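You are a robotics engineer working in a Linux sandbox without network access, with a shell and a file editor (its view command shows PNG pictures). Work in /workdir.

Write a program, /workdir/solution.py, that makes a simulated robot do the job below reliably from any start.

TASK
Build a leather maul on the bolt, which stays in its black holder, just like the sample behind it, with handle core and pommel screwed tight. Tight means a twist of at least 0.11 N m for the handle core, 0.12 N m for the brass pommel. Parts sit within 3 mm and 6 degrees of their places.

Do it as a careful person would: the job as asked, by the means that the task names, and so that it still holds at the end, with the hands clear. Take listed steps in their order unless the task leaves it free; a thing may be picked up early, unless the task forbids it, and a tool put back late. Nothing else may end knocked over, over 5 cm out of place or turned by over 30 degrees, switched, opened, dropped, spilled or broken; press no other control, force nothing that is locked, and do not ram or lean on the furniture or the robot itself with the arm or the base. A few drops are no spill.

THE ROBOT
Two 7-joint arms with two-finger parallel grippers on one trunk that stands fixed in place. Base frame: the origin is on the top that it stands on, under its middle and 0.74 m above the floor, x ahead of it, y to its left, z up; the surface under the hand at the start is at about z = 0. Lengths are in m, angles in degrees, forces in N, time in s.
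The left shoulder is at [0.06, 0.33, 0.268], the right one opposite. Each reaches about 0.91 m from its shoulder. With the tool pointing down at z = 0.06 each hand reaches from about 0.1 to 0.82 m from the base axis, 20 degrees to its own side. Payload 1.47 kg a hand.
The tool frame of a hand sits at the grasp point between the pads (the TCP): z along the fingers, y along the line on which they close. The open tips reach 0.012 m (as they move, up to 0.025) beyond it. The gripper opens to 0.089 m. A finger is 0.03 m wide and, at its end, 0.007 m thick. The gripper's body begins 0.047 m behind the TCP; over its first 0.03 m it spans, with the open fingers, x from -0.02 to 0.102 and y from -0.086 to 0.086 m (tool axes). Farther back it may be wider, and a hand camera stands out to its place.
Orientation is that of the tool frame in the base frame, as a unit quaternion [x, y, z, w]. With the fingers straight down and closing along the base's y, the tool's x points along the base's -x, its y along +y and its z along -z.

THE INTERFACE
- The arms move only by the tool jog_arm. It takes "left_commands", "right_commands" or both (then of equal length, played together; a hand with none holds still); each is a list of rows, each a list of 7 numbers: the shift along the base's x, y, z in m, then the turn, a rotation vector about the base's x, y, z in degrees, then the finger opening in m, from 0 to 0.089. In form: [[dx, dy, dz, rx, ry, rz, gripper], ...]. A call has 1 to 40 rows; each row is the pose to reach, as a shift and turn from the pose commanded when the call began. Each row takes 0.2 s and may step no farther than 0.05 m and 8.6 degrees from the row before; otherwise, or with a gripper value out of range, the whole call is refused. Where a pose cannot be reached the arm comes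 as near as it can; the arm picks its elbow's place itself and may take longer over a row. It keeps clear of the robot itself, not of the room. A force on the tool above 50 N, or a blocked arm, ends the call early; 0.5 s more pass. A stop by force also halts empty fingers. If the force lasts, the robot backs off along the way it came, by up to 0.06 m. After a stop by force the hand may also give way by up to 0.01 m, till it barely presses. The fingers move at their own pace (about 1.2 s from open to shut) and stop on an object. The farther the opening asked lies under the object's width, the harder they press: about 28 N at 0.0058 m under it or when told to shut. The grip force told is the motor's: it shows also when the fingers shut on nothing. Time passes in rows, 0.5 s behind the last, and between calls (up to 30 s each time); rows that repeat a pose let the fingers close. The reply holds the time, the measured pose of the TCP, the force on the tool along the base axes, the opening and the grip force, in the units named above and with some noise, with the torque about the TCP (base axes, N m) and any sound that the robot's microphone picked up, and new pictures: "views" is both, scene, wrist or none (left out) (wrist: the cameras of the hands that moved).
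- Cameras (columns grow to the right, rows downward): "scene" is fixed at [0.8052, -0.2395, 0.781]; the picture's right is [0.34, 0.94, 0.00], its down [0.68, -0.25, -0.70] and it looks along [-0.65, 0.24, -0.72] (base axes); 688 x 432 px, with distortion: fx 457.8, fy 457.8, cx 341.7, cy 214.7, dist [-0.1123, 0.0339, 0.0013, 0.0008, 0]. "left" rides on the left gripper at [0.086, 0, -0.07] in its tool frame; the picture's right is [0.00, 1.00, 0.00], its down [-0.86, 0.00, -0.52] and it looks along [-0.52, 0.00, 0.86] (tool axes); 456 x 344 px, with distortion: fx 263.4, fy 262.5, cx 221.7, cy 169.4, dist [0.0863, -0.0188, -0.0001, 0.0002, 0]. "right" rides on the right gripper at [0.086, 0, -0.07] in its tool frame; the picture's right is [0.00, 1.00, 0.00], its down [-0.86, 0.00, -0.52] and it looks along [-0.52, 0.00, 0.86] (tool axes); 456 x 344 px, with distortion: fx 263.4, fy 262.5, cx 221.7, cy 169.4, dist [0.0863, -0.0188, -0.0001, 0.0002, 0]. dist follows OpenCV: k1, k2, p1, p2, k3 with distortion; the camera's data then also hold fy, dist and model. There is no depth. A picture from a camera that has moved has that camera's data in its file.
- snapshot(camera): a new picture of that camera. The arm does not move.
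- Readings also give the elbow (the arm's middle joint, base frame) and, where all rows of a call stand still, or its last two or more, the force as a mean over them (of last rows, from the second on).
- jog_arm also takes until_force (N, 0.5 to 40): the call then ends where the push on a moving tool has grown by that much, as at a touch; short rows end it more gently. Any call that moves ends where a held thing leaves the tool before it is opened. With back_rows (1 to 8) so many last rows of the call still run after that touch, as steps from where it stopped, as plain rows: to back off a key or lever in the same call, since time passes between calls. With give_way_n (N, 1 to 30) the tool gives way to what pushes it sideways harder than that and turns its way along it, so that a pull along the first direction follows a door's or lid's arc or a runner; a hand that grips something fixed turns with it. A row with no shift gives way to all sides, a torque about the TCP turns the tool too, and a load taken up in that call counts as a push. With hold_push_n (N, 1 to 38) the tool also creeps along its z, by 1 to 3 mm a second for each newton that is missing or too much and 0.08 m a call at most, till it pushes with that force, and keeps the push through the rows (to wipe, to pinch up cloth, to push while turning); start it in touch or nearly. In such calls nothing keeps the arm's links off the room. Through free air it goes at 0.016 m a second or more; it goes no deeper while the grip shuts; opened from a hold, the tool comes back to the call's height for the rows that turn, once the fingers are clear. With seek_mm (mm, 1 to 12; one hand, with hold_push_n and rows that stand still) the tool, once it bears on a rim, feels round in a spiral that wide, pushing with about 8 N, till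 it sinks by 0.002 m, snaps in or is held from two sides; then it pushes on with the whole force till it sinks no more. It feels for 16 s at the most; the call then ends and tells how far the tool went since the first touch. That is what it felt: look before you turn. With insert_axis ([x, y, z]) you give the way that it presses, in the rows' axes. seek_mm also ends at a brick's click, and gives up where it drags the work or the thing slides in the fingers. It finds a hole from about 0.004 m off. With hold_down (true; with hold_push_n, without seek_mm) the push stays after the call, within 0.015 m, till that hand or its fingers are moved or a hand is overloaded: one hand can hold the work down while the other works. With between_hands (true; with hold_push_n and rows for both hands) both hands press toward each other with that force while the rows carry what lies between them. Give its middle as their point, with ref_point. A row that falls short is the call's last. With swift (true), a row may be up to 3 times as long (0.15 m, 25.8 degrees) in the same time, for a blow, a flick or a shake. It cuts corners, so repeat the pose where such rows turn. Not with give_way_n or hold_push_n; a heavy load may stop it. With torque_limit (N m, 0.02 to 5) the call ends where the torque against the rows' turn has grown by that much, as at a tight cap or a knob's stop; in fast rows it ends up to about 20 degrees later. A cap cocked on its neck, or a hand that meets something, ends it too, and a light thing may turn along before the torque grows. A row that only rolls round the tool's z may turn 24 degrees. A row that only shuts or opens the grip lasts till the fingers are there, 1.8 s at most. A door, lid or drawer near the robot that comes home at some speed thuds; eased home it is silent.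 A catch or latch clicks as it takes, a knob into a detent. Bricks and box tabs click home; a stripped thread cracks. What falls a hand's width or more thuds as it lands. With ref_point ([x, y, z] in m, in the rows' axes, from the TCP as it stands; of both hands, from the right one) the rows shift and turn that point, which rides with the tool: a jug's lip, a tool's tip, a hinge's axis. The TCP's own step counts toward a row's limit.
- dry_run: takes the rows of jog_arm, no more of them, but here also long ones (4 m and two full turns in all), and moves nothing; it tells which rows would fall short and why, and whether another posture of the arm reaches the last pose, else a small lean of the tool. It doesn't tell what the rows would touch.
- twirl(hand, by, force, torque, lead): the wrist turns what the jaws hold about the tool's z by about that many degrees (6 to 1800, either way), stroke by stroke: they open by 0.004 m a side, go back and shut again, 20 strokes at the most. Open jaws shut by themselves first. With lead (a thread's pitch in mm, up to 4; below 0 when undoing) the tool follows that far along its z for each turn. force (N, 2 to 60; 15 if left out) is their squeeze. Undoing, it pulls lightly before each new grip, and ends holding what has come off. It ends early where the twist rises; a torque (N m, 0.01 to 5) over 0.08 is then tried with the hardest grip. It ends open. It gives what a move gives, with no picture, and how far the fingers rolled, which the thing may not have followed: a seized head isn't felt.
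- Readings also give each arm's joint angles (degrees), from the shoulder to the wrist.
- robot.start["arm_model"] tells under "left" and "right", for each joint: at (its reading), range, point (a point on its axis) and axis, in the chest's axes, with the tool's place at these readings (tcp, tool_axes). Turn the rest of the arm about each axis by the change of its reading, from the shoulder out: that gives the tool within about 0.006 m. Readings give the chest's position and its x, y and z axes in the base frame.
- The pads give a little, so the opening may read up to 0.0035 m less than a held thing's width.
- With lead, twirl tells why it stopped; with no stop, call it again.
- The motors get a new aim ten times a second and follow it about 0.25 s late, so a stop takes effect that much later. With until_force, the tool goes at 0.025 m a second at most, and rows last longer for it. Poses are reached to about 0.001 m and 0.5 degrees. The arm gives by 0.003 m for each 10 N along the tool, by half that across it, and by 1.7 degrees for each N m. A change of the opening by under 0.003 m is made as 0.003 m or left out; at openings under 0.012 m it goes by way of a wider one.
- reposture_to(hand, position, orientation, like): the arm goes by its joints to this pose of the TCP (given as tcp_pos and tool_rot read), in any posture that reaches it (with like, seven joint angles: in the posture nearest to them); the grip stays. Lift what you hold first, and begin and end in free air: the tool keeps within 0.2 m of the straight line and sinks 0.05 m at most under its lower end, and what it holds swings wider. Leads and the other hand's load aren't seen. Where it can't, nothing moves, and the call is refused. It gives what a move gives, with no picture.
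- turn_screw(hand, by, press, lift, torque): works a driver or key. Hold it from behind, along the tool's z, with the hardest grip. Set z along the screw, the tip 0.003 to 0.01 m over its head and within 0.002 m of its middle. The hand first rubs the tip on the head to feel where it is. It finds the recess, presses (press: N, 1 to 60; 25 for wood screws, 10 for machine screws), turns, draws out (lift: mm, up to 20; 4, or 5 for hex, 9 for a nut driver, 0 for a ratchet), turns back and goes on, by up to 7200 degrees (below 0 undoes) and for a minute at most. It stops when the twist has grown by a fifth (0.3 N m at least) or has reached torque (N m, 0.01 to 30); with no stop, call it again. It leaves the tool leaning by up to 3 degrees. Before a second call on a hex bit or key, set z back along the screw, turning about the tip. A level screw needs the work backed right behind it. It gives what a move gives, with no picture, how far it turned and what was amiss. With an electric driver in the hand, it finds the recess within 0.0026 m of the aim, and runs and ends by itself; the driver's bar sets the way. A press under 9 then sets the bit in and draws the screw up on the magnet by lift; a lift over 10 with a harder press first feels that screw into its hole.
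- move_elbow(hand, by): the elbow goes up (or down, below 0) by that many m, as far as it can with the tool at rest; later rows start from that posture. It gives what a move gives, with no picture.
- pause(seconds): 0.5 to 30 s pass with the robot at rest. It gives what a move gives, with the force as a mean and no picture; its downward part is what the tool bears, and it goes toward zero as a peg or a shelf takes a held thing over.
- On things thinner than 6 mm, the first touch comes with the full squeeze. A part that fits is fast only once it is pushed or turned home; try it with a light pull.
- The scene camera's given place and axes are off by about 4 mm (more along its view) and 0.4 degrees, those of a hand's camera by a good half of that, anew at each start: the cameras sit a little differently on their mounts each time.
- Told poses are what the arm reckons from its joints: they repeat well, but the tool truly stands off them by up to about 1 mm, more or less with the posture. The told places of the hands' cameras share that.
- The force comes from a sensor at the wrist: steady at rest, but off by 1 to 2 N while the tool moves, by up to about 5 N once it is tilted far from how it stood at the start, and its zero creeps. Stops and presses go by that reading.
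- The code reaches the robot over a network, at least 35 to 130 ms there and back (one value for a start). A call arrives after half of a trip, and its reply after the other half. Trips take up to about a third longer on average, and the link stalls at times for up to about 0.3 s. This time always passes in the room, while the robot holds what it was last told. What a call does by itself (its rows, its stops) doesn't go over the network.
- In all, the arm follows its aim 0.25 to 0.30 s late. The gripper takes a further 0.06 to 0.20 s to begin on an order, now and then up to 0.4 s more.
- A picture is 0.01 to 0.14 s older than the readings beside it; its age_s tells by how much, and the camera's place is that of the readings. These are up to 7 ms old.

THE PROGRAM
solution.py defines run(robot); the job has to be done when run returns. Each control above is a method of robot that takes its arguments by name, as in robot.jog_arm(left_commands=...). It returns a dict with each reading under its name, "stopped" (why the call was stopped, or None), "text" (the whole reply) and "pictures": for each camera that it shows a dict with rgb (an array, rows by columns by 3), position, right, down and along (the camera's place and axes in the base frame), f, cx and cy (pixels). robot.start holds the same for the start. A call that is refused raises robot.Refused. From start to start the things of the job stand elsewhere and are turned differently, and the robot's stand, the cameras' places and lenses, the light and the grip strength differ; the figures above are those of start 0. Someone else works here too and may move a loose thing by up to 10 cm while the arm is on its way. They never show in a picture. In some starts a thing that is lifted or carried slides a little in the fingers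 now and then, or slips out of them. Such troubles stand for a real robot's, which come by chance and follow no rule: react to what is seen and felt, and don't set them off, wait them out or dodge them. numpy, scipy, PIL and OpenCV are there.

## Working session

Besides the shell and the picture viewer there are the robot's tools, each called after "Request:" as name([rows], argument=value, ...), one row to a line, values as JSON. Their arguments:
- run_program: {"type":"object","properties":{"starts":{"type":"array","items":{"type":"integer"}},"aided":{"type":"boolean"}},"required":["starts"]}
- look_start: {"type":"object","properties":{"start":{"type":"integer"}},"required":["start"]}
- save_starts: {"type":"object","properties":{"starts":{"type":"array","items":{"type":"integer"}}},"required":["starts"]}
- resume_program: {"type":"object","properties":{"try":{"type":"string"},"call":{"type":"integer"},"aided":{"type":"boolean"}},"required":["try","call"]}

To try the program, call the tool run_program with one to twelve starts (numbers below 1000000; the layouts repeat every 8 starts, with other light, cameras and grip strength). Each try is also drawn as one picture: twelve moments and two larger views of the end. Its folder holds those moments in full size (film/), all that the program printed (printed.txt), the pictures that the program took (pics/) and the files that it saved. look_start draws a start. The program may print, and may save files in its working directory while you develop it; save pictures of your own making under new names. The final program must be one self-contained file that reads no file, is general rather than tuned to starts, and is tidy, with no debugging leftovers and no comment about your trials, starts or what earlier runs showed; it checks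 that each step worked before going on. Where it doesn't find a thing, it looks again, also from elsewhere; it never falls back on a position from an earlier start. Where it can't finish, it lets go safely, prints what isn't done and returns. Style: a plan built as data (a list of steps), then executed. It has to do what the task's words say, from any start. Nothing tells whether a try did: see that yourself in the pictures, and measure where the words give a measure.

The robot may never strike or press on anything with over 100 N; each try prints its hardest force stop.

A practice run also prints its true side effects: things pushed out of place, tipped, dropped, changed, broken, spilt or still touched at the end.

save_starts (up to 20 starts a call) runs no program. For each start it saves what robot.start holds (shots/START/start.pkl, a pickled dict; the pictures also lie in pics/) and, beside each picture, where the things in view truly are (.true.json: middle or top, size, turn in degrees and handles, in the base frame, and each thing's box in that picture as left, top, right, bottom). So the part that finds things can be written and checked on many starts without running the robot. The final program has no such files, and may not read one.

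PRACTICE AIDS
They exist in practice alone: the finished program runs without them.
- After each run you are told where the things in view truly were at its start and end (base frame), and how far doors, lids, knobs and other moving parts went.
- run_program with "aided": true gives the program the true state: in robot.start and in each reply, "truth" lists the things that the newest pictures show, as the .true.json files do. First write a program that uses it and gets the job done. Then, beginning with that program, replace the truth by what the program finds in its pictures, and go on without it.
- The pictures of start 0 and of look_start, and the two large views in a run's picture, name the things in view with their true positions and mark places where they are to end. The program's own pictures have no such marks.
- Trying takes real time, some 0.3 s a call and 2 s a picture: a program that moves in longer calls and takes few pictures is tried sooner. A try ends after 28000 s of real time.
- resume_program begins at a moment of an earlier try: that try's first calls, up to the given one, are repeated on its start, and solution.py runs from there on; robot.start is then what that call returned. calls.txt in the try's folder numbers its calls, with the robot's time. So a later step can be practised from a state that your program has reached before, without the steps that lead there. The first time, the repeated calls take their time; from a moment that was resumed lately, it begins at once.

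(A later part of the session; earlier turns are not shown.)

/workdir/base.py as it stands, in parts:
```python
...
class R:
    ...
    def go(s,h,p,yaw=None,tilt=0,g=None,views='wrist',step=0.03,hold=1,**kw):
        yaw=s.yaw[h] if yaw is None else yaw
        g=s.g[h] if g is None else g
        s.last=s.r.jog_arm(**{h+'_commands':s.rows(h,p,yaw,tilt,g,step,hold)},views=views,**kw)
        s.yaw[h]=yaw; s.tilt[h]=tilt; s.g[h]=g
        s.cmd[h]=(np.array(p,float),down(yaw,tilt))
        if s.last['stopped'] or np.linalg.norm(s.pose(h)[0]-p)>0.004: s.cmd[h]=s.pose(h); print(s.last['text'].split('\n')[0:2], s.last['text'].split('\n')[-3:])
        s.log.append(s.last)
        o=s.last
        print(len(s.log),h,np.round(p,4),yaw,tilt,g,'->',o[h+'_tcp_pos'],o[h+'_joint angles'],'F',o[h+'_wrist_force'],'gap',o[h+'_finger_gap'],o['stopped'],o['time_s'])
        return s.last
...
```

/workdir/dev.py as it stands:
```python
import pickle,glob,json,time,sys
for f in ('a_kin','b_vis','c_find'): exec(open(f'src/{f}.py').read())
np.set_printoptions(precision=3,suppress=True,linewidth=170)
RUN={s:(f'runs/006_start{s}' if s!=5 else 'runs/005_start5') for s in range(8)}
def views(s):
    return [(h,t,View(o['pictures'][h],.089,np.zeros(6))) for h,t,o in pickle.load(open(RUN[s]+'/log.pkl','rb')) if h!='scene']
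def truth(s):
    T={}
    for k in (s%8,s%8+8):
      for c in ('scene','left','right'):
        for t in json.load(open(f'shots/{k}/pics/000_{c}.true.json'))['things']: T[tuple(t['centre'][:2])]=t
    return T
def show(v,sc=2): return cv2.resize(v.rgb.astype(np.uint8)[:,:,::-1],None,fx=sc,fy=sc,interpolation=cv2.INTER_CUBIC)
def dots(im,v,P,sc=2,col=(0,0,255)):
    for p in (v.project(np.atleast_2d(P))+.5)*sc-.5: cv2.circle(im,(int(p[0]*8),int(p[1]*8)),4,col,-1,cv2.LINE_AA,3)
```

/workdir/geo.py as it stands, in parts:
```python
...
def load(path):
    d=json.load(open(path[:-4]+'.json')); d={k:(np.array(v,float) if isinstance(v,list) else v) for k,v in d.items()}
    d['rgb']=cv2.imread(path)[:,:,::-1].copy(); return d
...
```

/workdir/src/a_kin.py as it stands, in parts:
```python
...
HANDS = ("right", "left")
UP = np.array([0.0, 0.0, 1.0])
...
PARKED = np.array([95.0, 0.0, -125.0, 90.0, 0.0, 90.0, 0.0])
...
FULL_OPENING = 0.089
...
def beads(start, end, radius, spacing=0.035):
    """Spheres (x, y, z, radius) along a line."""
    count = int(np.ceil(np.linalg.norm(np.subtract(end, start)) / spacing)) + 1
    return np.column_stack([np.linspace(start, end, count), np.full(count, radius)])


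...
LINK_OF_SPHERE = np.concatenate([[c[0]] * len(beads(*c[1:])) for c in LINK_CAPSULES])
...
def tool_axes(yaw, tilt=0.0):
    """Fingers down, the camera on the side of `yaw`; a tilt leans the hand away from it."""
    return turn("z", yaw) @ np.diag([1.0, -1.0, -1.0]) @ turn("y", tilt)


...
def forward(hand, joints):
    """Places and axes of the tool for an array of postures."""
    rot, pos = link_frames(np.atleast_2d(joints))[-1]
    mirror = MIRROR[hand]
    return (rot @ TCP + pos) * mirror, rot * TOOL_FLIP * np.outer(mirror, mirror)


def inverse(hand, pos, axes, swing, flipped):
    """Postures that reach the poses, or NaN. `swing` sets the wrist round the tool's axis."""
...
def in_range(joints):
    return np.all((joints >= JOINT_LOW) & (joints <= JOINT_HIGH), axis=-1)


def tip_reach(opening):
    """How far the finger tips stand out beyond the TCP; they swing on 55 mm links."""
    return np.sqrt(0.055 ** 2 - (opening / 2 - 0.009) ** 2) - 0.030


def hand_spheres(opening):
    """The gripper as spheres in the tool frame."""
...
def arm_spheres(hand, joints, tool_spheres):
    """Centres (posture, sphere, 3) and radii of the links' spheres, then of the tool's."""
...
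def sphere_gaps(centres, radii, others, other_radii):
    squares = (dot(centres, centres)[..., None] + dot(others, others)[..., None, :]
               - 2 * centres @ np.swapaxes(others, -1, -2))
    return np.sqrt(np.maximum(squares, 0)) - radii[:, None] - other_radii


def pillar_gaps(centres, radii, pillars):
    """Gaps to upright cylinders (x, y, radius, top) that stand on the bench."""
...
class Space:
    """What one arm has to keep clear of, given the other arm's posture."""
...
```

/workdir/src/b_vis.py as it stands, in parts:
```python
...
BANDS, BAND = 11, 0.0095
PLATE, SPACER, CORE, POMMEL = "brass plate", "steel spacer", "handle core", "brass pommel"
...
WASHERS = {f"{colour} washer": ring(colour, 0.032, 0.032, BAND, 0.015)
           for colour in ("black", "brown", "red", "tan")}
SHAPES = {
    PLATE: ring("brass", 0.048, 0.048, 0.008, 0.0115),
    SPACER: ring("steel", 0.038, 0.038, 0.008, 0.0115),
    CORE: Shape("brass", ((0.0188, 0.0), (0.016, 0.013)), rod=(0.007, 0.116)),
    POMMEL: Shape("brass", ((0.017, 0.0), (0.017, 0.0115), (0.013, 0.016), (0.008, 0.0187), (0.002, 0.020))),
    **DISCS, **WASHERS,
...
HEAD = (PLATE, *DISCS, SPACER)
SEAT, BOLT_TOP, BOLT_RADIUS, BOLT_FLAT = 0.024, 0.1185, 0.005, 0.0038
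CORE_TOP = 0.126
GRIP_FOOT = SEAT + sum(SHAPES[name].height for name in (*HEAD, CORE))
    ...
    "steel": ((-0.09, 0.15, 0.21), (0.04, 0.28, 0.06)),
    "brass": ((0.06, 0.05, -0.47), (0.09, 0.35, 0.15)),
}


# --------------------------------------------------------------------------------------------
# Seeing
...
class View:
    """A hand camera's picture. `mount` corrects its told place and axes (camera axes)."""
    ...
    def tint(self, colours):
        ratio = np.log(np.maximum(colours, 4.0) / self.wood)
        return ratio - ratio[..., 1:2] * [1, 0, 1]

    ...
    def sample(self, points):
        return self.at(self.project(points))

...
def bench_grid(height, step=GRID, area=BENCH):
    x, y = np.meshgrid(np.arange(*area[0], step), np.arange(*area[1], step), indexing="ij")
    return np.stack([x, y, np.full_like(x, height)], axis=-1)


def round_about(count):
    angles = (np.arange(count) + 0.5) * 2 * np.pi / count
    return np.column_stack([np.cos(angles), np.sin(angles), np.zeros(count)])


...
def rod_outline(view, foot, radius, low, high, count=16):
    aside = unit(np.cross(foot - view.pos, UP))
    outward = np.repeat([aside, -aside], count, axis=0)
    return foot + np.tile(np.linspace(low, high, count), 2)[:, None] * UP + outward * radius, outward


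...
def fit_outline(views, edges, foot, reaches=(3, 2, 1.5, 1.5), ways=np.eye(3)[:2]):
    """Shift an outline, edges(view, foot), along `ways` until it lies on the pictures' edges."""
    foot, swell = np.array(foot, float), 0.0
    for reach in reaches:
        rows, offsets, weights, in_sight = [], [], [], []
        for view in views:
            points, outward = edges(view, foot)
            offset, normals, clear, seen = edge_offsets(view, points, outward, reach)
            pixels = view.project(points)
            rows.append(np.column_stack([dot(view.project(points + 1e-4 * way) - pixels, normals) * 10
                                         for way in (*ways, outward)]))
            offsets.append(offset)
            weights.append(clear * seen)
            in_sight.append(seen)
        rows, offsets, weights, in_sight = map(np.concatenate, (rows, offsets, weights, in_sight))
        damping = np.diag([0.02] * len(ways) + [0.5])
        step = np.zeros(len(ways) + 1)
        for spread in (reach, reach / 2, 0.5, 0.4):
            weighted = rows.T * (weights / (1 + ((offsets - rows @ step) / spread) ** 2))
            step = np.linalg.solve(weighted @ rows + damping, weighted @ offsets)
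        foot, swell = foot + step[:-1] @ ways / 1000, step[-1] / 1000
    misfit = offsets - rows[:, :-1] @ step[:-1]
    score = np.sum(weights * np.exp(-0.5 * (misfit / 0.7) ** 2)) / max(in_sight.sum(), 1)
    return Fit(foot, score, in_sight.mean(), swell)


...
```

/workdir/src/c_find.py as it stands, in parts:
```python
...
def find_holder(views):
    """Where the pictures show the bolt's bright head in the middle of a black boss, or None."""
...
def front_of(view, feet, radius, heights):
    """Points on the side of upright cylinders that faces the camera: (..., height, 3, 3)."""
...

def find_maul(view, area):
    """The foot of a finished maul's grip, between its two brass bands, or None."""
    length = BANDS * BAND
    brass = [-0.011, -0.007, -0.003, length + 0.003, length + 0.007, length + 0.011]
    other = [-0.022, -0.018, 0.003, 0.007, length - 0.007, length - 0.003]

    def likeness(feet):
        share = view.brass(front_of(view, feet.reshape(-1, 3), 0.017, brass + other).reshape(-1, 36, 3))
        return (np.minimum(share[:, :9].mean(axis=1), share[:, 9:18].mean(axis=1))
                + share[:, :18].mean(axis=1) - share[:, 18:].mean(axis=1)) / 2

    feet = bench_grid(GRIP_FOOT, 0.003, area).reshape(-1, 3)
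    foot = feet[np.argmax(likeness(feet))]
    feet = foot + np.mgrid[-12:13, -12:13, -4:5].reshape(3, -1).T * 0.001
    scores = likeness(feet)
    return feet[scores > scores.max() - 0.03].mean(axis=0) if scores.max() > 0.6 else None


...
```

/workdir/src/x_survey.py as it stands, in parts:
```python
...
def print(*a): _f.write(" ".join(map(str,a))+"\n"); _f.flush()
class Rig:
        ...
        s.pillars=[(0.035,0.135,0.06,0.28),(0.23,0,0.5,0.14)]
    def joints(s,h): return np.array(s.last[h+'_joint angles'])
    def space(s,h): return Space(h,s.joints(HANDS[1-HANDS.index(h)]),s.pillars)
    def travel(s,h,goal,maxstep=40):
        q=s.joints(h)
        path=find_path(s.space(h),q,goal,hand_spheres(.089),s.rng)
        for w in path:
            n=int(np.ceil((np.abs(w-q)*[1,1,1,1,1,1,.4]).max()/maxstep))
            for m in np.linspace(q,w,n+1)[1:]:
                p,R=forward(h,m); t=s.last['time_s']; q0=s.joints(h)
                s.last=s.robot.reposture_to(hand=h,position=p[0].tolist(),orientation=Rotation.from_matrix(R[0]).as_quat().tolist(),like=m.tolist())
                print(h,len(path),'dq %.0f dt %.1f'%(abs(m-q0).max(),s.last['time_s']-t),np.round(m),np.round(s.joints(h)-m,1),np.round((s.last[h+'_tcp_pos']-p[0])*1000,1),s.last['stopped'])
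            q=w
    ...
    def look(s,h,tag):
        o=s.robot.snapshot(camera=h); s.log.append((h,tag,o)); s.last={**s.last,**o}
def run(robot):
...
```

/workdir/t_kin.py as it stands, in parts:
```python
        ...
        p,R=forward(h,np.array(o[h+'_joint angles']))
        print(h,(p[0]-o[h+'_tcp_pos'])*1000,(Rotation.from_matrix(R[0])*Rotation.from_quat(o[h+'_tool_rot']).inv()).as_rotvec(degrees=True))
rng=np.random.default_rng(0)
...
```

```bash
cd /workdir; python3 - <<'E'
s=open('src/c_find.py').read()
i=s.index('def find_maul')
s=s[:i]+'''def find_maul(views, area):
    """The foot of a finished maul's grip, and the view that shows it best; or None."""
    length = BANDS * BAND
    brass = [-0.010, -0.0065, -0.003, length + 0.003, length + 0.006, length + 0.009]
    other = [-0.020, -0.017, 0.003, 0.007, length - 0.007, length - 0.003]
    feet = bench_grid(GRIP_FOOT, 0.003, area).reshape(-1, 3)

    def likeness(view):
        share = view.brass(front_of(view, feet, 0.017, brass + other).reshape(-1, 36, 3))
        return (np.minimum(share[:, :9].mean(axis=1), share[:, 9:18].mean(axis=1))
                + share[:, :18].mean(axis=1) - share[:, 18:].mean(axis=1)) / 2

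    scores = np.array([likeness(view) for view in views])
    best = np.argmax(scores.max(axis=1))
    if scores.max() < 0.6:
        return None
    return feet[scores[best] > scores.max() - 0.05].mean(axis=0), views[best]


def grip_outline(view, foot):
    return rod_outline(view, foot, 0.016, 0.005, BANDS * BAND - 0.005)


def read_grip(view, foot):
    """The washers of a grip, from its foot up."""
    heights = (np.arange(BANDS)[:, None] + np.linspace(0.3, 0.7, 5)) * BAND
    colours, _ = view.sample(front_of(view, foot, 0.016, heights.ravel()))
    tints = view.tint(colours.reshape(BANDS, -1, 3).mean(axis=1))
    return [min(WASHERS, key=lambda name: np.linalg.norm((tint - EDGE_TINTS[WASHERS[name].material])
                                                         * [1, 0.4, 1])) for tint in tints]
'''
open('src/c_find.py','w').write(s)
s=open('src/b_vis.py').read()
s=s.replace('''(0.09, 0.35, 0.15)),
}
''','''(0.09, 0.35, 0.15)),
}
EDGE_TINTS = {"black": (0.0, -1.45, 0.08), "brown": (0.35, -1.19, -0.16),
              "red": (0.95, -1.38, 0.04), "tan": (0.15, -0.29, -0.24)}
''')
open('src/b_vis.py','w').write(s)
E
cat > src/d_rig.py <<'E'


# --------------------------------------------------------------------------------------------
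# Moving
# --------------------------------------------------------------------------------------------

class Mishap(Failed):
    """Something went wrong that a fresh look and another try may mend."""


class Rig:
    """The robot's readings and its basic moves."""

    def __init__(self, robot):
        self.robot = robot
        self.state = dict(robot.start)
        self.opening = dict.fromkeys(HANDS, FULL_OPENING)
        self.mount = {hand: np.zeros(6) for hand in HANDS}
        self.wood = dict.fromkeys(HANDS)

    def call(self, control, **arguments):
        try:
            reply = getattr(self.robot, control)(**arguments)
        except self.robot.Refused as refusal:
            raise Mishap(f"{control} was refused: {refusal}") from refusal
        self.state.update(reply)
        return reply["stopped"]

    def read(self, hand, name):
        return np.array(self.state[f"{hand}_{name}"], float)

    def pos(self, hand):
        return self.read(hand, "tcp_pos")

    def axes(self, hand):
        return Rotation.from_quat(self.read(hand, "tool_rot")).as_matrix()

    def joints(self, hand):
        return self.read(hand, "joint angles")

    def gap(self, hand):
        return float(self.read(hand, "finger_gap"))

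    def look(self, hand):
        self.call("snapshot", camera=hand)
        view = View(self.state["pictures"][hand], self.gap(hand), self.mount[hand], self.wood[hand])
        self.wood[hand] = view.wood
        return view

    def jog(self, hand, steps, **options):
        """Rows of a shift and a turn; tells why the call stopped early, or None."""
        rows = [[*map(float, step), float(self.opening[hand])] for step in steps]
        return self.call("jog_arm", **{f"{hand}_commands": rows}, **options)

    def move(self, hand, pos, axes=None, pace=0.02, **options):
        """Go straight to a pose, by `pace` metres a row at most."""
        turning = np.zeros(3)
        if axes is not None:
            turning = Rotation.from_matrix(axes @ self.axes(hand).T).as_rotvec(degrees=True)
        shift = pos - self.pos(hand)
        count = int(np.clip(np.ceil(max(np.linalg.norm(shift) / pace, np.linalg.norm(turning) / 5)), 1, 40))
        return self.jog(hand, np.linspace(0, np.append(shift, turning), count + 1)[1:], **options)

    def set_fingers(self, hand, opening):
        if abs(opening - self.opening[hand]) > 1e-6:
            self.opening[hand] = opening
            self.jog(hand, np.zeros((2, 6)))

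    def follow(self, hand, path):
        """Go through the postures, in steps short enough to keep the arm on their line."""
        posture = self.joints(hand)
        for goal in path:
            count = int(np.ceil(np.max(np.abs(goal - posture) / [40, 40, 40, 40, 40, 40, 100])))
            for joints in np.linspace(posture, goal, count + 1)[1:]:
                pos, axes = forward(hand, joints)
                stopped = self.call("reposture_to", hand=hand, position=pos[0].tolist(), like=joints.tolist(),
                                    orientation=Rotation.from_matrix(axes[0]).as_quat().tolist())
                if stopped:
                    raise Mishap(f"the {hand} arm was stopped: {stopped}")
            posture = goal


# --------------------------------------------------------------------------------------------
# Choosing postures
# --------------------------------------------------------------------------------------------

YAWS = np.arange(-180.0, 180.0, 15.0)
SWINGS = np.array([0.0, -15.0, 15.0, -30.0, 30.0, -50.0, 50.0])
TILTS = (15.0, -15.0, 25.0, 35.0, 45.0, 55.0)
TIP_HEIGHT = 0.002
CORE_HOLD = 0.085
PLAY, SQUEEZE = 0.018, 0.008


def other_hand(hand):
    return HANDS[1 - HANDS.index(hand)]


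def stand_pillars(place):
    x, y = place[:2]
    return [(x + dx, y + dy, 0.030, 0.008) for dx in (-0.018, 0.018) for dy in (-0.028, 0.028)] + [
        (x, y, 0.031, SEAT)]


def part_pillars(shape, foot):
    rod = [(*foot[:2], shape.rod[0], foot[2] + CORE_TOP)] if shape.rod else []
    return [(*foot[:2], shape.radius, foot[2] + shape.height)] + rod


def width_of(shape):
    return 2 * (shape.rod[0] if shape.rod else shape.radius)


def hold_offset(shape, tilt):
    """Where the foot of an upright part lies in the tool frame, held with that tilt."""
    tip, lean = tip_reach(width_of(shape)), np.radians(tilt)
    down = tool_axes(0.0, tilt).T @ -UP
    if shape.rod:
        return np.array([0.0, 0.0, tip - 0.014]) + CORE_HOLD * down
    if tilt == 0:
        return np.array([0.0, 0.0, tip + TIP_HEIGHT])
    corner = np.array([-0.015 * np.sign(tilt), 0.0, tip])
    depth = min(0.65 * shape.height, 0.008) - TIP_HEIGHT
    inward = (min(depth / np.tan(abs(lean)), 0.03 * np.cos(lean)) - depth * np.tan(abs(lean))) / 2
    return corner + TIP_HEIGHT * down + inward * np.sign(tilt) * np.cross([0.0, 1.0, 0.0], down)


@dataclass
class Hold:
    """A part in a hand: its foot and its upward axis in the tool frame."""
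    hand: str
    name: str
    tilt: float
    foot: np.ndarray
    up: np.ndarray

    @property
    def shape(self):
        return SHAPES[self.name]

    def spheres(self):
        shape = self.shape
        radius = shape.height / 2
        aside = np.cross(self.up, [0.0, 1.0, 0.0])
        rim = round_about(10) @ np.array([aside, np.cross(self.up, aside), self.up]) * (shape.radius - 0.6 * radius)
        spheres = [np.column_stack([self.foot + self.up * radius + rim, np.full(10, radius)])]
        if shape.rod:
            spheres.append(beads(self.foot + self.up * 0.02, self.foot + self.up * 0.12, 0.008, 0.012))
        return np.vstack(spheres)


@dataclass
class Reach:
    """A hand's way of standing at a place: its axes, and its posture at each height asked for."""
    hand: str
    axes: np.ndarray
    pos: np.ndarray
    postures: np.ndarray
    clearance: float
    cost: float


def best_reach(space, now, place, offset, tilt, lifts, tool_spheres, yaws=YAWS, enough=0.02):
    """The best way to have the tool's point `offset` at `place` and straight above it, or None."""
    yaw, swing, flipped = (a.ravel() for a in np.meshgrid(yaws, SWINGS, [False, True]))
    axes = tool_axes(yaw, np.full(len(yaw), tilt))
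    pos = place - axes @ offset
    postures = np.stack([inverse(space.hand, pos + lift * UP, axes, swing, flipped) for lift in lifts], axis=1)
    steady = np.abs(postures - postures[:, :1]).max(axis=(1, 2)) < 45
    effort = (np.abs(postures[:, -1] - now) @ [0.2, 0.3, 0.2, 0.1, 0.1, 0.1, 0.08]) + np.abs(swing)
    best = None
    for i in np.flatnonzero(in_range(postures).all(axis=1) & steady)[
            np.argsort(effort[in_range(postures).all(axis=1) & steady])]:
        if best is not None and effort[i] > best.cost:
            break
        clearance = space.clearance(postures[i], tool_spheres, bench=False).min()
        cost = effort[i] + 200 * max(0.0, 1 - clearance / enough) ** 2
        if clearance > 0.003 and (best is None or cost < best.cost):
            best = Reach(space.hand, axes[i], pos[i], postures[i], clearance, cost)
    return best
E
cat > t_r.py <<'E'
exec(open('dev.py').read()); exec(open('src/d_rig.py').read())
for s in map(int,sys.argv[1:]):
    V,P=pickle.load(open(f'tmp/Q{s}.pkl','rb'))
    foot,v=find_maul([v for h,t,v in V if t==3],((-0.08,0.2),(-0.3,0.3)))
    f=fit_outline([v for h,t,v in V],grip_outline,foot,(5,3,2,1.5)); print(s,foot,f.foot,read_grip(v,f.foot)==[k+' washer' for k in 'black tan brown brown red tan red brown brown tan black'.split()])
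    x,y=f.foot[:2]; H=find_holder([v for h,t,v in V])
    fixed=stand_pillars(f.foot)+stand_pillars(H)+[(x,y,.03,.11),(x,y,.02,.25)]+[(x+.04,y+d,.008,.032) for d in np.linspace(-.045,.045,9)]
    P=[p for p in P if p.weight>0.6 and p.foot[0]>-0.05]
    for p in P:
        if p.name==POMMEL and p.foot[1]<0: p.name=CORE
    for p in P:
        t0=time.time()
        pil=fixed+[(*H[:2],0.03,0.12 if p.name in HEAD or p.name==CORE else 0.24)]+[c for o in P if o is not p and (p.name in HEAD or p.name==CORE or o.name in WASHERS or o.name==POMMEL) and p.name!=POMMEL for c in part_pillars(o.shape,o.foot)]
        for tilt in (0.,)+TILTS:
            R=[best_reach(Space(h,PARKED,pil),np.array([60,0,-30,120,0,80,0.]),p.foot,hold_offset(p.shape,tilt),tilt,(0,0.045,0.09,0.135) if p.name!=CORE else (0,0.03,0.07),hand_spheres(width_of(p.shape)+PLAY)) for h in HANDS]
            R=[r for r in R if r]
            if R and max(r.clearance for r in R)>0.008: break
        r=min(R,key=lambda r:r.cost) if R else None
        if tilt or len(R)<2 or r.clearance<0.012: print('  ',p.name,p.foot[:2],'tilt',tilt,[(r.hand,round(r.clearance*1000),round(r.cost),r.postures[0].round()) for r in R],'%.1f'%(time.time()-t0))
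E
(python3 t_r.py 0 1 2 3 > tmp/f1.txt 2>&1 &  python3 t_r.py 4 5 6 7 > tmp/f2.txt 2>&1; wait); cat tmp/f1.txt tmp/f2.txt | sed 's/array//; s/  */ /g'
```

```text
0 [0.005 0.13 0.123] [0.006 0.13 0.123] True
 tan washer [0.153 0.242] tilt 0.0 [('right', 19, 23, ([ 81., 36., -0., 101., 0., 42., -9.]))] 0.0
 steel spacer [ 0.354 -0.32 ] tilt 0.0 [('right', 23, 33, ([ 2., -6., 0., 165., -0., 21., 2.]))] 0.0
 42 mm rawhide disc [ 0.211 -0.198] tilt 0.0 [('left', 31, 18, ([ 74., 31., -0., 110., 0., 39., -1.]))] 0.0
 50 mm rawhide disc [ 0.111 -0.214] tilt 0.0 [('left', 18, 25, ([ 85., 31., 0., 110., -0., 38., 25.]))] 0.1
 tan washer [0.358 0.022] tilt 0.0 [('right', 12, 46, ([ 50., 19., 0., 131., 0., 31., 5.])), ('left', 27, 94, array([-14., 28., 58., 135., -42., 37., 1.]))] 0.1
 red washer [0.245 0.102] tilt 0.0 [('left', 14, 43, ([ 51., -6., 0., 165., 0., 21., -9.]))] 0.4
 tan washer [0.141 0.001] tilt 15.0 [('right', 8, 133, ([-20., -24., 106., 147., 20., 38., 113.])), ('left', 10, 117, array([-19., -24., 105., 148., 20., 38., 113.]))] 1.1
 brass plate [ 0.243 -0.312] tilt 0.0 [('left', 24, 31, ([74., 53., 0., 71., -0., 56., 29.]))] 0.0
 brown washer [0.255 0.239] tilt 0.0 [('right', 35, 22, ([71., 40., -0., 95., 0., 45., -4.]))] 0.2
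 brown washer [0.124 0.176] tilt 0.0 [('right', 24, 18, ([ 83., 26., 0., 119., -0., 35., 8.]))] 0.0
 brown washer [0.334 0.326] tilt 0.0 [('left', 20, 41, ([ 1., -10., -0., 169., -0., 21., -74.]))] 0.0
 brass pommel [0.046 0.221] tilt 55.0 [] 3.8
1 [0.004 0.129 0.123] [0.001 0.129 0.123] True
 50 mm rawhide disc [ 0.015 -0.237] tilt -15.0 [('left', 9, 109, ([ 97., 30., -1., 117., -21., 23., -125.]))] 1.7
 tan washer [0.3 0.054] tilt 0.0 [('left', 8, 142, ([ 152., -21., -109., 148., -41., 32., 79.]))] 0.7
 tan washer [0.172 0.196] tilt 0.0 [('right', 21, 18, ([ 78., 30., -0., 112., 0., 38., 3.]))] 0.0
 red washer [0.259 0.128] tilt 0.0 [('left', 33, 25, ([ 45., -8., 0., 167., -0., 21., 0.]))] 0.5
 tan washer [ 0.108 -0.003] tilt 55.0 [('right', 4, 197, ([ 47., 48., 37., 102., -16., 95., -159.])), ('left', 6, 168, array([ 48., 49., 37., 100., -16., 95., -159.]))] 3.9
 brass plate [ 0.147 -0.208] tilt 0.0 [('left', 36, 20, ([ 81., 31., 0., 111., -0., 38., 6.]))] 0.0
 handle core [ 0.048 -0.144] tilt 0.0 [('left', 27, 17, ([ 91., 12., 0., 126., -0., 42., 1.]))] 0.0
 black washer [0.22 0.263] tilt 0.0 [('right', 35, 23, ([75., 42., 0., 91., 0., 47., -0.]))] 0.0
 brown washer [0.29 0.318] tilt 0.0 [('right', 35, 34, ([70., 58., 0., 62., 0., 60., 40.]))] 0.3
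 brass pommel [0.097 0.207] tilt 0.0 [('right', 18, 23, ([ 86., 30., 0., 112., 0., 38., 26.]))] 0.0
2 [0.002 0.131 0.123] [0.008 0.131 0.123] True
 brass plate [ 0.261 -0.299] tilt 0.0 [('left', 25, 31, ([72., 51., 0., 75., -0., 54., 42.]))] 0.0
 tan washer [0.183 0.306] tilt 0.0 [('right', 20, 31, ([79., 48., -0., 79., 0., 52., 49.]))] 0.0
 tan washer [0.144 0.161] tilt 0.0 [('right', 24, 16, ([ 80., 24., -0., 122., 0., 34., 5.]))] 0.0
 red washer [0.224 0.095] tilt 0.0 [('left', 8, 99, ([ 55., -7., 0., 166., 0., 21., 115.]))] 0.6
 54 mm rawhide disc [ 0.099 -0.006] tilt 55.0 [] 3.6
 50 mm rawhide disc [ 0.137 -0.212] tilt 0.0 [('left', 32, 20, ([ 82., 31., 0., 110., -0., 39., 7.]))] 0.0
 black washer [0.241 0.244] tilt 0.0 [('right', 34, 22, ([72., 40., -0., 95., 0., 45., -3.]))] 0.0
 brown washer [0.261 0.375] tilt 15.0 [('right', 24, 33, ([ 70., 57., 5., 68., -0., 41., -18.])), ('left', 12, 133, array([ 126., 41., -106., 174., 45., 41., 91.]))] 0.3
 brass pommel [0.037 0.229] tilt 55.0 [] 4.0
3 [0.008 0.131 0.123] [0.006 0.13 0.123] True
 50 mm rawhide disc [ 0.129 -0.228] tilt 0.0 [('left', 19, 22, ([ 83., 34., -0., 106., 0., 40., 8.]))] 0.0
 tan washer [0.081 0.193] tilt 0.0 [('right', 10, 100, ([ 62., 31., 27., 115., -22., 39., 43.]))] 0.5
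 54 mm rawhide disc [ 0.1 -0.006] tilt -15.0 [('right', 10, 108, ([159., -21., -93., 162., -21., 17., 116.])), ('left', 10, 129, array([ 2., 24., 72., 147., -20., 39., 61.]))] 1.5
 red washer [0.223 0.095] tilt 0.0 [('left', 9, 92, ([ 55., -7., 0., 166., 0., 21., 115.]))] 0.6
 tan washer [0.114 0.132] tilt 0.0 [('right', 18, 18, ([ 83., 19., 0., 130., -0., 31., 23.]))] 0.0
 brass plate [ 0.217 -0.31 ] tilt 0.0 [('left', 27, 30, ([76., 51., -0., 75., 0., 54., 31.]))] 0.0
 brown washer [0.182 0.305] tilt 0.0 [('right', 20, 31, ([79., 48., -0., 80., 0., 52., 49.]))] 0.0
 brown washer [0.167 0.202] tilt 0.0 [('right', 34, 19, ([ 79., 30., -0., 111., 0., 38., 4.]))] 0.0
 brass pommel [0.08 0.25] tilt 55.0 [] 3.7
4 [0.005 0.129 0.123] [0.005 0.13 0.123] True
 50 mm rawhide disc [ 0.197 -0.291] tilt 0.0 [('left', 23, 28, ([ 78., 46., 0., 84., -0., 50., -27.]))] 0.0
 tan washer [0.197 0.243] tilt 0.0 [('right', 35, 22, ([77., 38., -0., 99., 0., 44., 2.]))] 0.0
 tan washer [0.293 0.056] tilt -15.0 [('right', 16, 37, ([ 41., 25., 16., 120., 0., 50., 26.])), ('left', 16, 65, array([ 145., -26., -107., 148., -20., 32., 86.]))] 1.6
 red washer [0.256 0.115] tilt 0.0 [('left', 25, 24, ([ 48., -6., -0., 165., -0., 21., 3.]))] 0.4
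 brass plate [ 0.122 -0.225] tilt 0.0 [('left', 21, 29, ([ 84., 33., 0., 107., 0., 40., 99.]))] 0.1
 brown washer [0.129 0.194] tilt 0.0 [('right', 32, 19, ([ 82., 28., 0., 115., 0., 37., 7.]))] 0.0
 black washer [0.106 0.12 ] tilt 0.0 [('right', 19, 19, ([ 84., 18., -0., 132., 0., 30., 54.]))] 0.2
 brown washer [0.317 0.353] tilt 0.0 [('left', 23, 43, ([ -5., -13., 0., 172., 0., 21., -65.]))] 0.0
 brass pommel [0.154 0.322] tilt 45.0 [('right', 16, 60, ([ 39., 69., 48., 72., -0., 57., -100.])), ('left', 13, 93, array([ 94., -32., -94., 162., -33., 72., -154.]))] 1.8
5 [0.056 0.131 0.123] [0.058 0.131 0.123] True
 steel spacer [ 0.402 -0.333] tilt 0.0 [('right', 19, 57, ([ 93., -20., -100., 153., -42., 30., -1.]))] 0.0
 tan washer [0.259 0.245] tilt 0.0 [('right', 23, 25, ([71., 41., 0., 93., -0., 46., 41.]))] 0.3
 50 mm rawhide disc [ 0.137 -0.175] tilt 0.0 [('left', 21, 18, ([ 81., 26., -0., 119., 0., 35., 6.]))] 0.0
 tan washer [0.118 0.054] tilt 55.0 [('right', 13, 83, ([ 157., -64., -115., 166., -0., -18., -96.]))] 4.4
 red washer [0.275 0.11 ] tilt 0.0 [('left', 20, 23, ([ 46., -4., -0., 162., -0., 22., 1.]))] 0.4
 brown washer [0.154 0.118] tilt 0.0 [('right', 16, 26, ([ 78., 18., -0., 131., 0., 30., 48.]))] 0.5
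 brown washer [0.264 0.329] tilt 0.0 [('right', 24, 35, ([73., 59., 0., 61., -0., 60., 43.]))] 0.0
 black washer [0.155 0.245] tilt 0.0 [('right', 22, 23, ([ 81., 37., 0., 100., -0., 43., -9.]))] 0.0
 brass pommel [0.168 0.338] tilt 15.0 [('right', 10, 89, ([ 65., 50., 17., 82., 0., 42., -60.]))] 0.5
6 [0.004 0.13 0.123] [0.006 0.13 0.123] True
 50 mm rawhide disc [ 0.228 -0.277] tilt 0.0 [('left', 21, 25, ([75., 45., 0., 86., 0., 49., -0.]))] 0.0
 tan washer [0.08 0.226] tilt -15.0 [('right', 13, 62, ([ 68., 29., 19., 120., -0., 20., 143.]))] 1.3
 tan washer [0.121 0.116] tilt 0.0 [('right', 11, 57, ([ 82., 17., 0., 133., -0., 30., 7.]))] 0.3
 brass plate [ 0.156 -0.214] tilt 0.0 [('left', 36, 20, ([ 80., 32., -0., 109., 0., 39., 5.]))] 0.0
 red washer [0.258 0.112] tilt 0.0 [('left', 16, 32, ([ 48., -6., 0., 165., 0., 21., -12.]))] 0.5
 brown washer [0.357 0.324] tilt 0.0 [('left', 21, 34, ([ 1., -5., 0., 164., 0., 21., 16.]))] 0.0
 black washer [0.218 0.235] tilt 0.0 [('right', 32, 21, ([74., 37., 0., 99., -0., 43., -1.]))] 0.0
 brown washer [0.195 0.307] tilt 0.0 [('right', 22, 30, ([78., 49., -0., 78., 0., 53., 33.]))] 0.0
 brown washer [0.149 0.18 ] tilt 0.0 [('right', 30, 18, ([ 80., 27., 0., 118., -0., 36., 5.]))] 0.0
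 brass pommel [0.214 0.366] tilt 15.0 [('right', 29, 29, ([78., 51., -1., 79., 0., 35., 3.]))] 0.1
7 [0.056 0.131 0.123] [0.054 0.129 0.123] True
 tan washer [0.288 0.136] tilt 0.0 [('left', 35, 25, ([ 40., -5., -0., 164., -0., 21., -5.]))] 0.4
 tan washer [0.208 0.272] tilt 0.0 [('right', 19, 25, ([76., 43., 0., 89., -0., 48., 1.]))] 0.0
 brass plate [ 0.198 -0.22 ] tilt 0.0 [('left', 22, 24, ([ 76., 34., -0., 105., 0., 41., 46.]))] 0.0
 50 mm rawhide disc [ 0.118 -0.253] tilt 45.0 [('right', 8, 127, ([ 108., -26., -90., 166., -18., 62., -150.])), ('left', 8, 126, array([ 27., 60., 53., 99., 0., 45., -100.]))] 3.4
 brown washer [0.304 0.356] tilt 0.0 [('left', 19, 66, ([ 39., -23., -59., 171., -45., 29., -36.]))] 0.1
 brown washer [0.272 0.243] tilt 0.0 [('right', 20, 23, ([70., 41., -0., 92., 0., 46., 10.]))] 0.3
 brown washer [0.385 0.319] tilt 0.0 [('left', 19, 31, ([ 2., -1., -0., 159., -0., 22., 2.]))] 0.0
 handle core [ 0.101 -0.183] tilt 0.0 [('left', 37, 20, ([ 85., 18., 0., 117., -0., 45., 25.]))] 0.0
 brass pommel [0.094 0.228] tilt -15.0 [('right', 9, 124, ([ 51., 33., 33., 119., -21., 22., 156.]))] 1.6
 black washer [0.164 0.207] tilt 0.0 [('right', 20, 19, ([ 79., 31., -0., 110., 0., 39., 4.]))] 0.0
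```

```bash
cd /workdir; cat > t_r2.py <<'E'
exec(open('dev.py').read()); exec(open('src/d_rig.py').read())
SWINGS=np.arange(-90,91,15.)
cases=[(0,POMMEL,(0.046,0.221)),(2,POMMEL,(0.037,0.229)),(3,POMMEL,(0.08,0.25)),(2,'54 mm rawhide disc',(0.099,-0.006)),(1,'tan washer',(0.108,-0.003)),(5,'tan washer',(0.118,0.054)),(7,'50 mm rawhide disc',(0.118,-0.253))]
def detail(self,joints,ts):
    centres, radii = arm_spheres(self.hand, np.atleast_2d(joints), ts)
    link = np.concatenate([LINK_OF_SPHERE, np.full(len(ts), 7)]); radii = radii + np.where(link < 7, 0.004, 0.0)
    own, outer, moving = link <= 2, link >= 5, link >= 2
    out=[]
    g=sphere_gaps(centres[:,moving],radii[moving],self.spheres[:,:3],self.spheres[:,3]); k=np.unravel_index(g.argmin(),g.shape); out.append(('sph',round(g.min()*1000),int(link[moving][k[1]]),self.spheres[k[2]].round(2).tolist()))
    g=sphere_gaps(centres[:, outer], radii[outer], centres[:, own], radii[own]); out.append(('own',round(g.min()*1000)))
    g=pillar_gaps(centres[:, outer], radii[outer], self.pillars); k=np.unravel_index(g.argmin(),g.shape); out.append(('pil',round(g.min()*1000),int(link[outer][k[1]]),self.pillars[k[2]].round(2).tolist()))
    return out
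for s,name,xy in [cases[int(a)] for a in sys.argv[1:]]:
    V,P=pickle.load(open(f'tmp/Q{s}.pkl','rb'))
    H=find_holder([v for h,t,v in V]); H=np.array([0.225 if H[0]<.25 else .275,0,0]); x,y=H[0]-.22,.13
    fixed=stand_pillars((x,y))+stand_pillars(H)+[(x,y,.03,.07),(x,y,.024,.11),(x,y,.018,.25)]+[(x+.04,y+d,.008,.032) for d in np.linspace(-.045,.045,9)]
    P=[p for p in P if p.weight>0.6 and p.foot[0]>-0.05]
    for p in P:
        if p.name==POMMEL and p.foot[1]<0: p.name=CORE
    p=min(P,key=lambda p:np.linalg.norm(p.foot[:2]-xy))
    b=[(*H[:2],0.03,0.05),(*H[:2],0.005,0.12)] if p.name in HEAD else [(*H[:2],0.03,0.07),(*H[:2],0.024,0.11),(*H[:2],0.017,0.236)]
    pil=fixed+b+[c for o in P if o is not p and (p.name in HEAD or p.name==CORE or o.name in WASHERS or o.name==POMMEL) and p.name!=POMMEL for c in part_pillars(o.shape,o.foot)]
    print(s,name,xy)
    for tilt in (0,-10,10,-20,20,30,40,50,60,70):
      o=[]
      for lifts in ((0,0.03),(0,0.06,0.12)):
        ts=hand_spheres(width_of(p.shape)+PLAY)
        R=[best_reach(Space(h,PARKED,pil),np.array([60,0,-30,120,0,80,0.]),p.foot,hold_offset(p.shape,float(tilt)),float(tilt),lifts,ts,np.arange(-180,180,10.),0.05) for h in HANDS]
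        R=[r for r in R if r]; o.append([(r.hand[0],round(r.clearance*1000)) for r in R])
        if R and len(lifts)==2: r=max(R,key=lambda r:r.clearance); d=(r.postures[0].round().tolist(),detail(Space(r.hand,PARKED,pil),r.postures,ts))
      if o[0]: print('  ',tilt,o,str(d).replace('.0,',','))
E
(python3 t_r2.py 0 1 2 6 > tmp/f1.txt 2>&1 &  python3 t_r2.py 3 4 5 > tmp/f2.txt 2>&1; wait); cat tmp/f1.txt tmp/f2.txt | tr -d "'," 
```

```text
0 brass pommel (0.046 0.221)
   0 [[(r 6)] []] ([46 47 52 106 -48 52 81.0] [(sph 6 7 [0.06 0.33 0.1 0.05]) (own 246) (pil 6 7 [0.05 0.18 0.01 0.03])])
   -10 [[(r 7)] [(r 7)]] ([49 36 42 117 -44 31 -159.0] [(sph 20 7 [0.06 0.33 0.19 0.05]) (own 220) (pil 7 6 [0.01 0.13 0.02 0.25])])
   -20 [[(r 4)] [(r 4)]] ([65 28 24 126 -0 11 145.0] [(sph 33 7 [0.06 0.33 0.07 0.05]) (own 202) (pil 4 7 [0.01 0.13 0.02 0.25])])
   20 [[(r 4)] []] ([65 28 24 126 -0 11 -35.0] [(sph 5 7 [0.06 0.33 0.16 0.05]) (own 202) (pil 4 7 [0.01 0.13 0.02 0.25])])
2 brass pommel (0.037 0.229)
   0 [[(r 6)] []] ([48 49 53 104 -48 53 -8.0] [(sph 7 7 [0.06 0.33 0.19 0.05]) (own 252) (pil 6 7 [0.06 0.33 0.06 0.01])])
   -10 [[(r 6)] [(r 6)]] ([59 34 32 115 -22 29 154.0] [(sph 20 7 [0.06 0.33 0.1 0.05]) (own 231) (pil 6 7 [0.06 0.33 0.06 0.01])])
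   10 [[(r 6)] []] ([59 34 32 115 -22 29 -26.0] [(sph 15 7 [0.06 0.33 0.16 0.05]) (own 231) (pil 6 7 [0.06 0.33 0.06 0.01])])
   -20 [[(r 5)] [(r 5)]] ([61 31 28 122 0 15 134.0] [(sph 21 7 [0.06 0.33 0.07 0.05]) (own 209) (pil 5 7 [0.06 0.33 0.06 0.01])])
   20 [[(r 5)] []] ([61 31 28 122 0 15 -46.0] [(sph 14 7 [0.06 0.33 0.16 0.05]) (own 209) (pil 5 7 [0.06 0.33 0.06 0.01])])
3 brass pommel (0.08 0.25)
   -20 [[(r 3)] [(r 3)]] ([69 31 18 120 -0 12 153.0] [(sph 7 7 [0.06 0.33 0.19 0.05]) (own 223) (pil 3 7 [0.06 0.33 0.06 0.01])])
   50 [[(r 6) (l 12)] [(r 6) (l 11)]] ([161 -36 -101 160 -32 75 -148.0] [(sph 76 6 [0.05 0.01 0.09 0.02]) (own 15) (pil 12 7 [0.06 0.33 0.06 0.01])])
   60 [[(l 8)] [(l 4)]] ([7 38 62 152 -29 80 -151.0] [(sph 27 6 [0.05 0.01 0.09 0.02]) (own 20) (pil 8 7 [0.05 0.18 0.01 0.03])])
7 50 mm rawhide disc (0.118 -0.253)
   -10 [[(l 6)] [(l 4)]] ([75 33 9 111 0 28 152.0] [(sph 6 7 [0.06 -0.33 0.16 0.05]) (own 245) (pil 6 7 [0.1 -0.18 0.01 0.13])])
   30 [[(l 4)] []] ([41 49 41 98 -0 45 -98.0] [(sph 5 7 [0.06 -0.33 0.13 0.05]) (own 257) (pil 4 7 [0.06 -0.33 0.06 0.01])])
   40 [[(r 6) (l 6)] [(r 6) (l 6)]] ([98 -25 -76 169 -19 60 -152.0] [(sph 154 7 [0.05 -0.01 0.09 0.02]) (own 9) (pil 6 7 [0.1 -0.18 0.01 0.13])])
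   50 [[(r 8) (l 8)] [(r 8) (l 8)]] ([126 -26 -103 161 -17 66 -153.0] [(sph 155 7 [0.05 -0.01 0.09 0.02]) (own 16) (pil 8 7 [0.1 -0.18 0.02 0.01])])
   60 [[(r 7) (l 7)] [(r 7) (l 7)]] ([17 74 61 100 -0 44 -104.0] [(sph 22 7 [0.06 -0.33 0.07 0.05]) (own 237) (pil 7 7 [0.1 -0.18 0.02 0.01])])
2 54 mm rawhide disc (0.099 -0.006)
   -10 [[(r 3) (l 3)] [(r 3) (l 4)]] ([162 -10 -87 160 -0 20 95.0] [(sph 5 7 [0.05 0.01 0.09 0.02]) (own 123) (pil 3 7 [0.07 -0.09 0.01 0.13])])
   -20 [[(r 9) (l 9)] []] ([164 -20 -95 161 -0 15 98.0] [(sph 9 7 [0.05 0.01 0.09 0.02]) (own 121) (pil 10 7 [0.22 0 0.03 0.05])])
   30 [[(r 5) (l 5)] []] ([159 -30 -98 165 -0 6 -82.0] [(sph 5 7 [0.05 0.01 0.09 0.02]) (own 107) (pil 10 7 [0 0 0.05 0.05])])
   40 [[(r 10) (l 10)] [(r 6) (l 6)]] ([18 33 51 130 0 60 -139.0] [(sph 16 7 [0.05 0.01 0.09 0.02]) (own 161) (pil 10 7 [0.07 -0.09 0.01 0.13])])
   50 [[(r 11) (l 13)] [(r 8) (l 8)]] ([19 42 48 122 0 70 -140.0] [(sph 22 7 [0.05 -0.01 0.09 0.02]) (own 188) (pil 13 7 [0.22 0 0 0.12])])
1 tan washer (0.108 -0.003)
   -10 [[(r 12) (l 12)] [(r 12) (l 12)]] ([155 -9 -80 162 -0 16 114.0] [(sph 12 7 [0.05 -0.01 0.09 0.02]) (own 118) (pil 27 7 [0 0 0.05 0.05])])
   10 [[(r 6) (l 4)] [(r 4) (l 4)]] ([151 -8 -76 163 0 13 -55.0] [(sph 6 7 [0.05 -0.01 0.09 0.02]) (own 115) (pil 24 7 [0 0 0.05 0.05])])
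   -20 [[(r 13) (l 13)] [(r 6) (l 4)]] ([92 10 -16 142 20 47 20.0] [(sph 13 7 [0.05 -0.01 0.09 0.02]) (own 164) (pil 13 7 [0.22 0 0.02 0.24])])
   20 [[(r 8) (l 7)] [(l 4)]] ([154 -18 -86 167 -0 5 -63.0] [(sph 8 7 [0.05 -0.01 0.09 0.02]) (own 102) (pil 18 7 [0.22 0 0.02 0.24])])
   30 [[(r 11) (l 10)] [(r 3)]] ([153 -29 -95 170 -0 -1 -74.0] [(sph 12 7 [0.05 -0.01 0.09 0.02]) (own 84) (pil 11 7 [0.22 0 0.03 0.07])])
   40 [[(r 5) (l 6)] [(r 5)]] ([35 37 46 117 -17 77 -155.0] [(sph 7 7 [0.05 -0.01 0.09 0.02]) (own 200) (pil 6 7 [0.22 0 0.03 0.07])])
   50 [[(r 4) (l 8)] []] ([40 46 42 106 -16 89 -155.0] [(sph 12 7 [0.05 -0.01 0.09 0.02]) (own 220) (pil 8 7 [0.22 0 0.03 0.07])])
   60 [[(r 7) (l 11)] [(r 4) (l 4)]] ([45 55 40 95 -15 101 -155.0] [(sph 16 7 [0.05 -0.01 0.09 0.02]) (own 229) (pil 11 7 [0.22 0 0.03 0.07])])
5 tan washer (0.118 0.054)
   0 [[(r 10) (l 10)] [(r 9) (l 10)]] ([81 9 -0 146 0 25 101.0] [(sph 15 7 [0.05 -0.01 0.09 0.02]) (own 161) (pil 10 7 [0.1 0.08 0.01 0.03])])
   -10 [[(r 13) (l 13)] [(r 4) (l 13)]] ([66 8 13 148 21 22 90.0] [(sph 14 7 [0.05 -0.01 0.09 0.02]) (own 145) (pil 13 7 [0.1 0.08 0.01 0.03])])
   10 [[(r 5) (l 5)] [(r 5) (l 5)]] ([70 8 9 147 21 25 -100.0] [(sph 24 7 [0.05 -0.01 0.09 0.02]) (own 151) (pil 5 7 [0.06 0.13 0.02 0.11])])
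   -20 [[(r 10) (l 10)] [(r 10) (l 10)]] ([52 8 25 148 41 24 68.0] [(sph 21 7 [0.05 -0.01 0.09 0.02]) (own 128) (pil 10 7 [0.1 0.08 0.01 0.03])])
   20 [[(r 8) (l 8)] [(r 8) (l 8)]] ([3 21 68 150 -0 18 -82.0] [(sph 21 7 [0.05 -0.01 0.09 0.02]) (own 74) (pil 8 7 [0.06 0.13 0.02 0.11])])
   30 [[(r 8) (l 8)] [(r 8)]] ([-8 30 72 159 0 0 -71.0] [(sph 8 7 [0.05 -0.01 0.09 0.02]) (own 43) (pil 21 7 [0.06 0.13 0.02 0.25])])
   40 [[(r 16)] [(r 18)]] ([165 -42 -109 161 0 -4 -82.0] [(sph 16 7 [0.05 -0.01 0.09 0.02]) (own 118) (pil 19 7 [0.28 0 0.02 0.24])])
   50 [[(r 10)] [(r 15)]] ([158 -55 -112 161 -0 -4 -94.0] [(sph 22 7 [0.05 -0.01 0.09 0.02]) (own 116) (pil 10 7 [0.28 0 0.02 0.24])])
   60 [[(r 16) (l 10)] [(r 16) (l 6)]] ([152 -72 -118 165 -0 -16 -104.0] [(sph 16 7 [0.05 -0.01 0.09 0.02]) (own 72) (pil 24 7 [0.1 0.08 0.01 0.03])])
```

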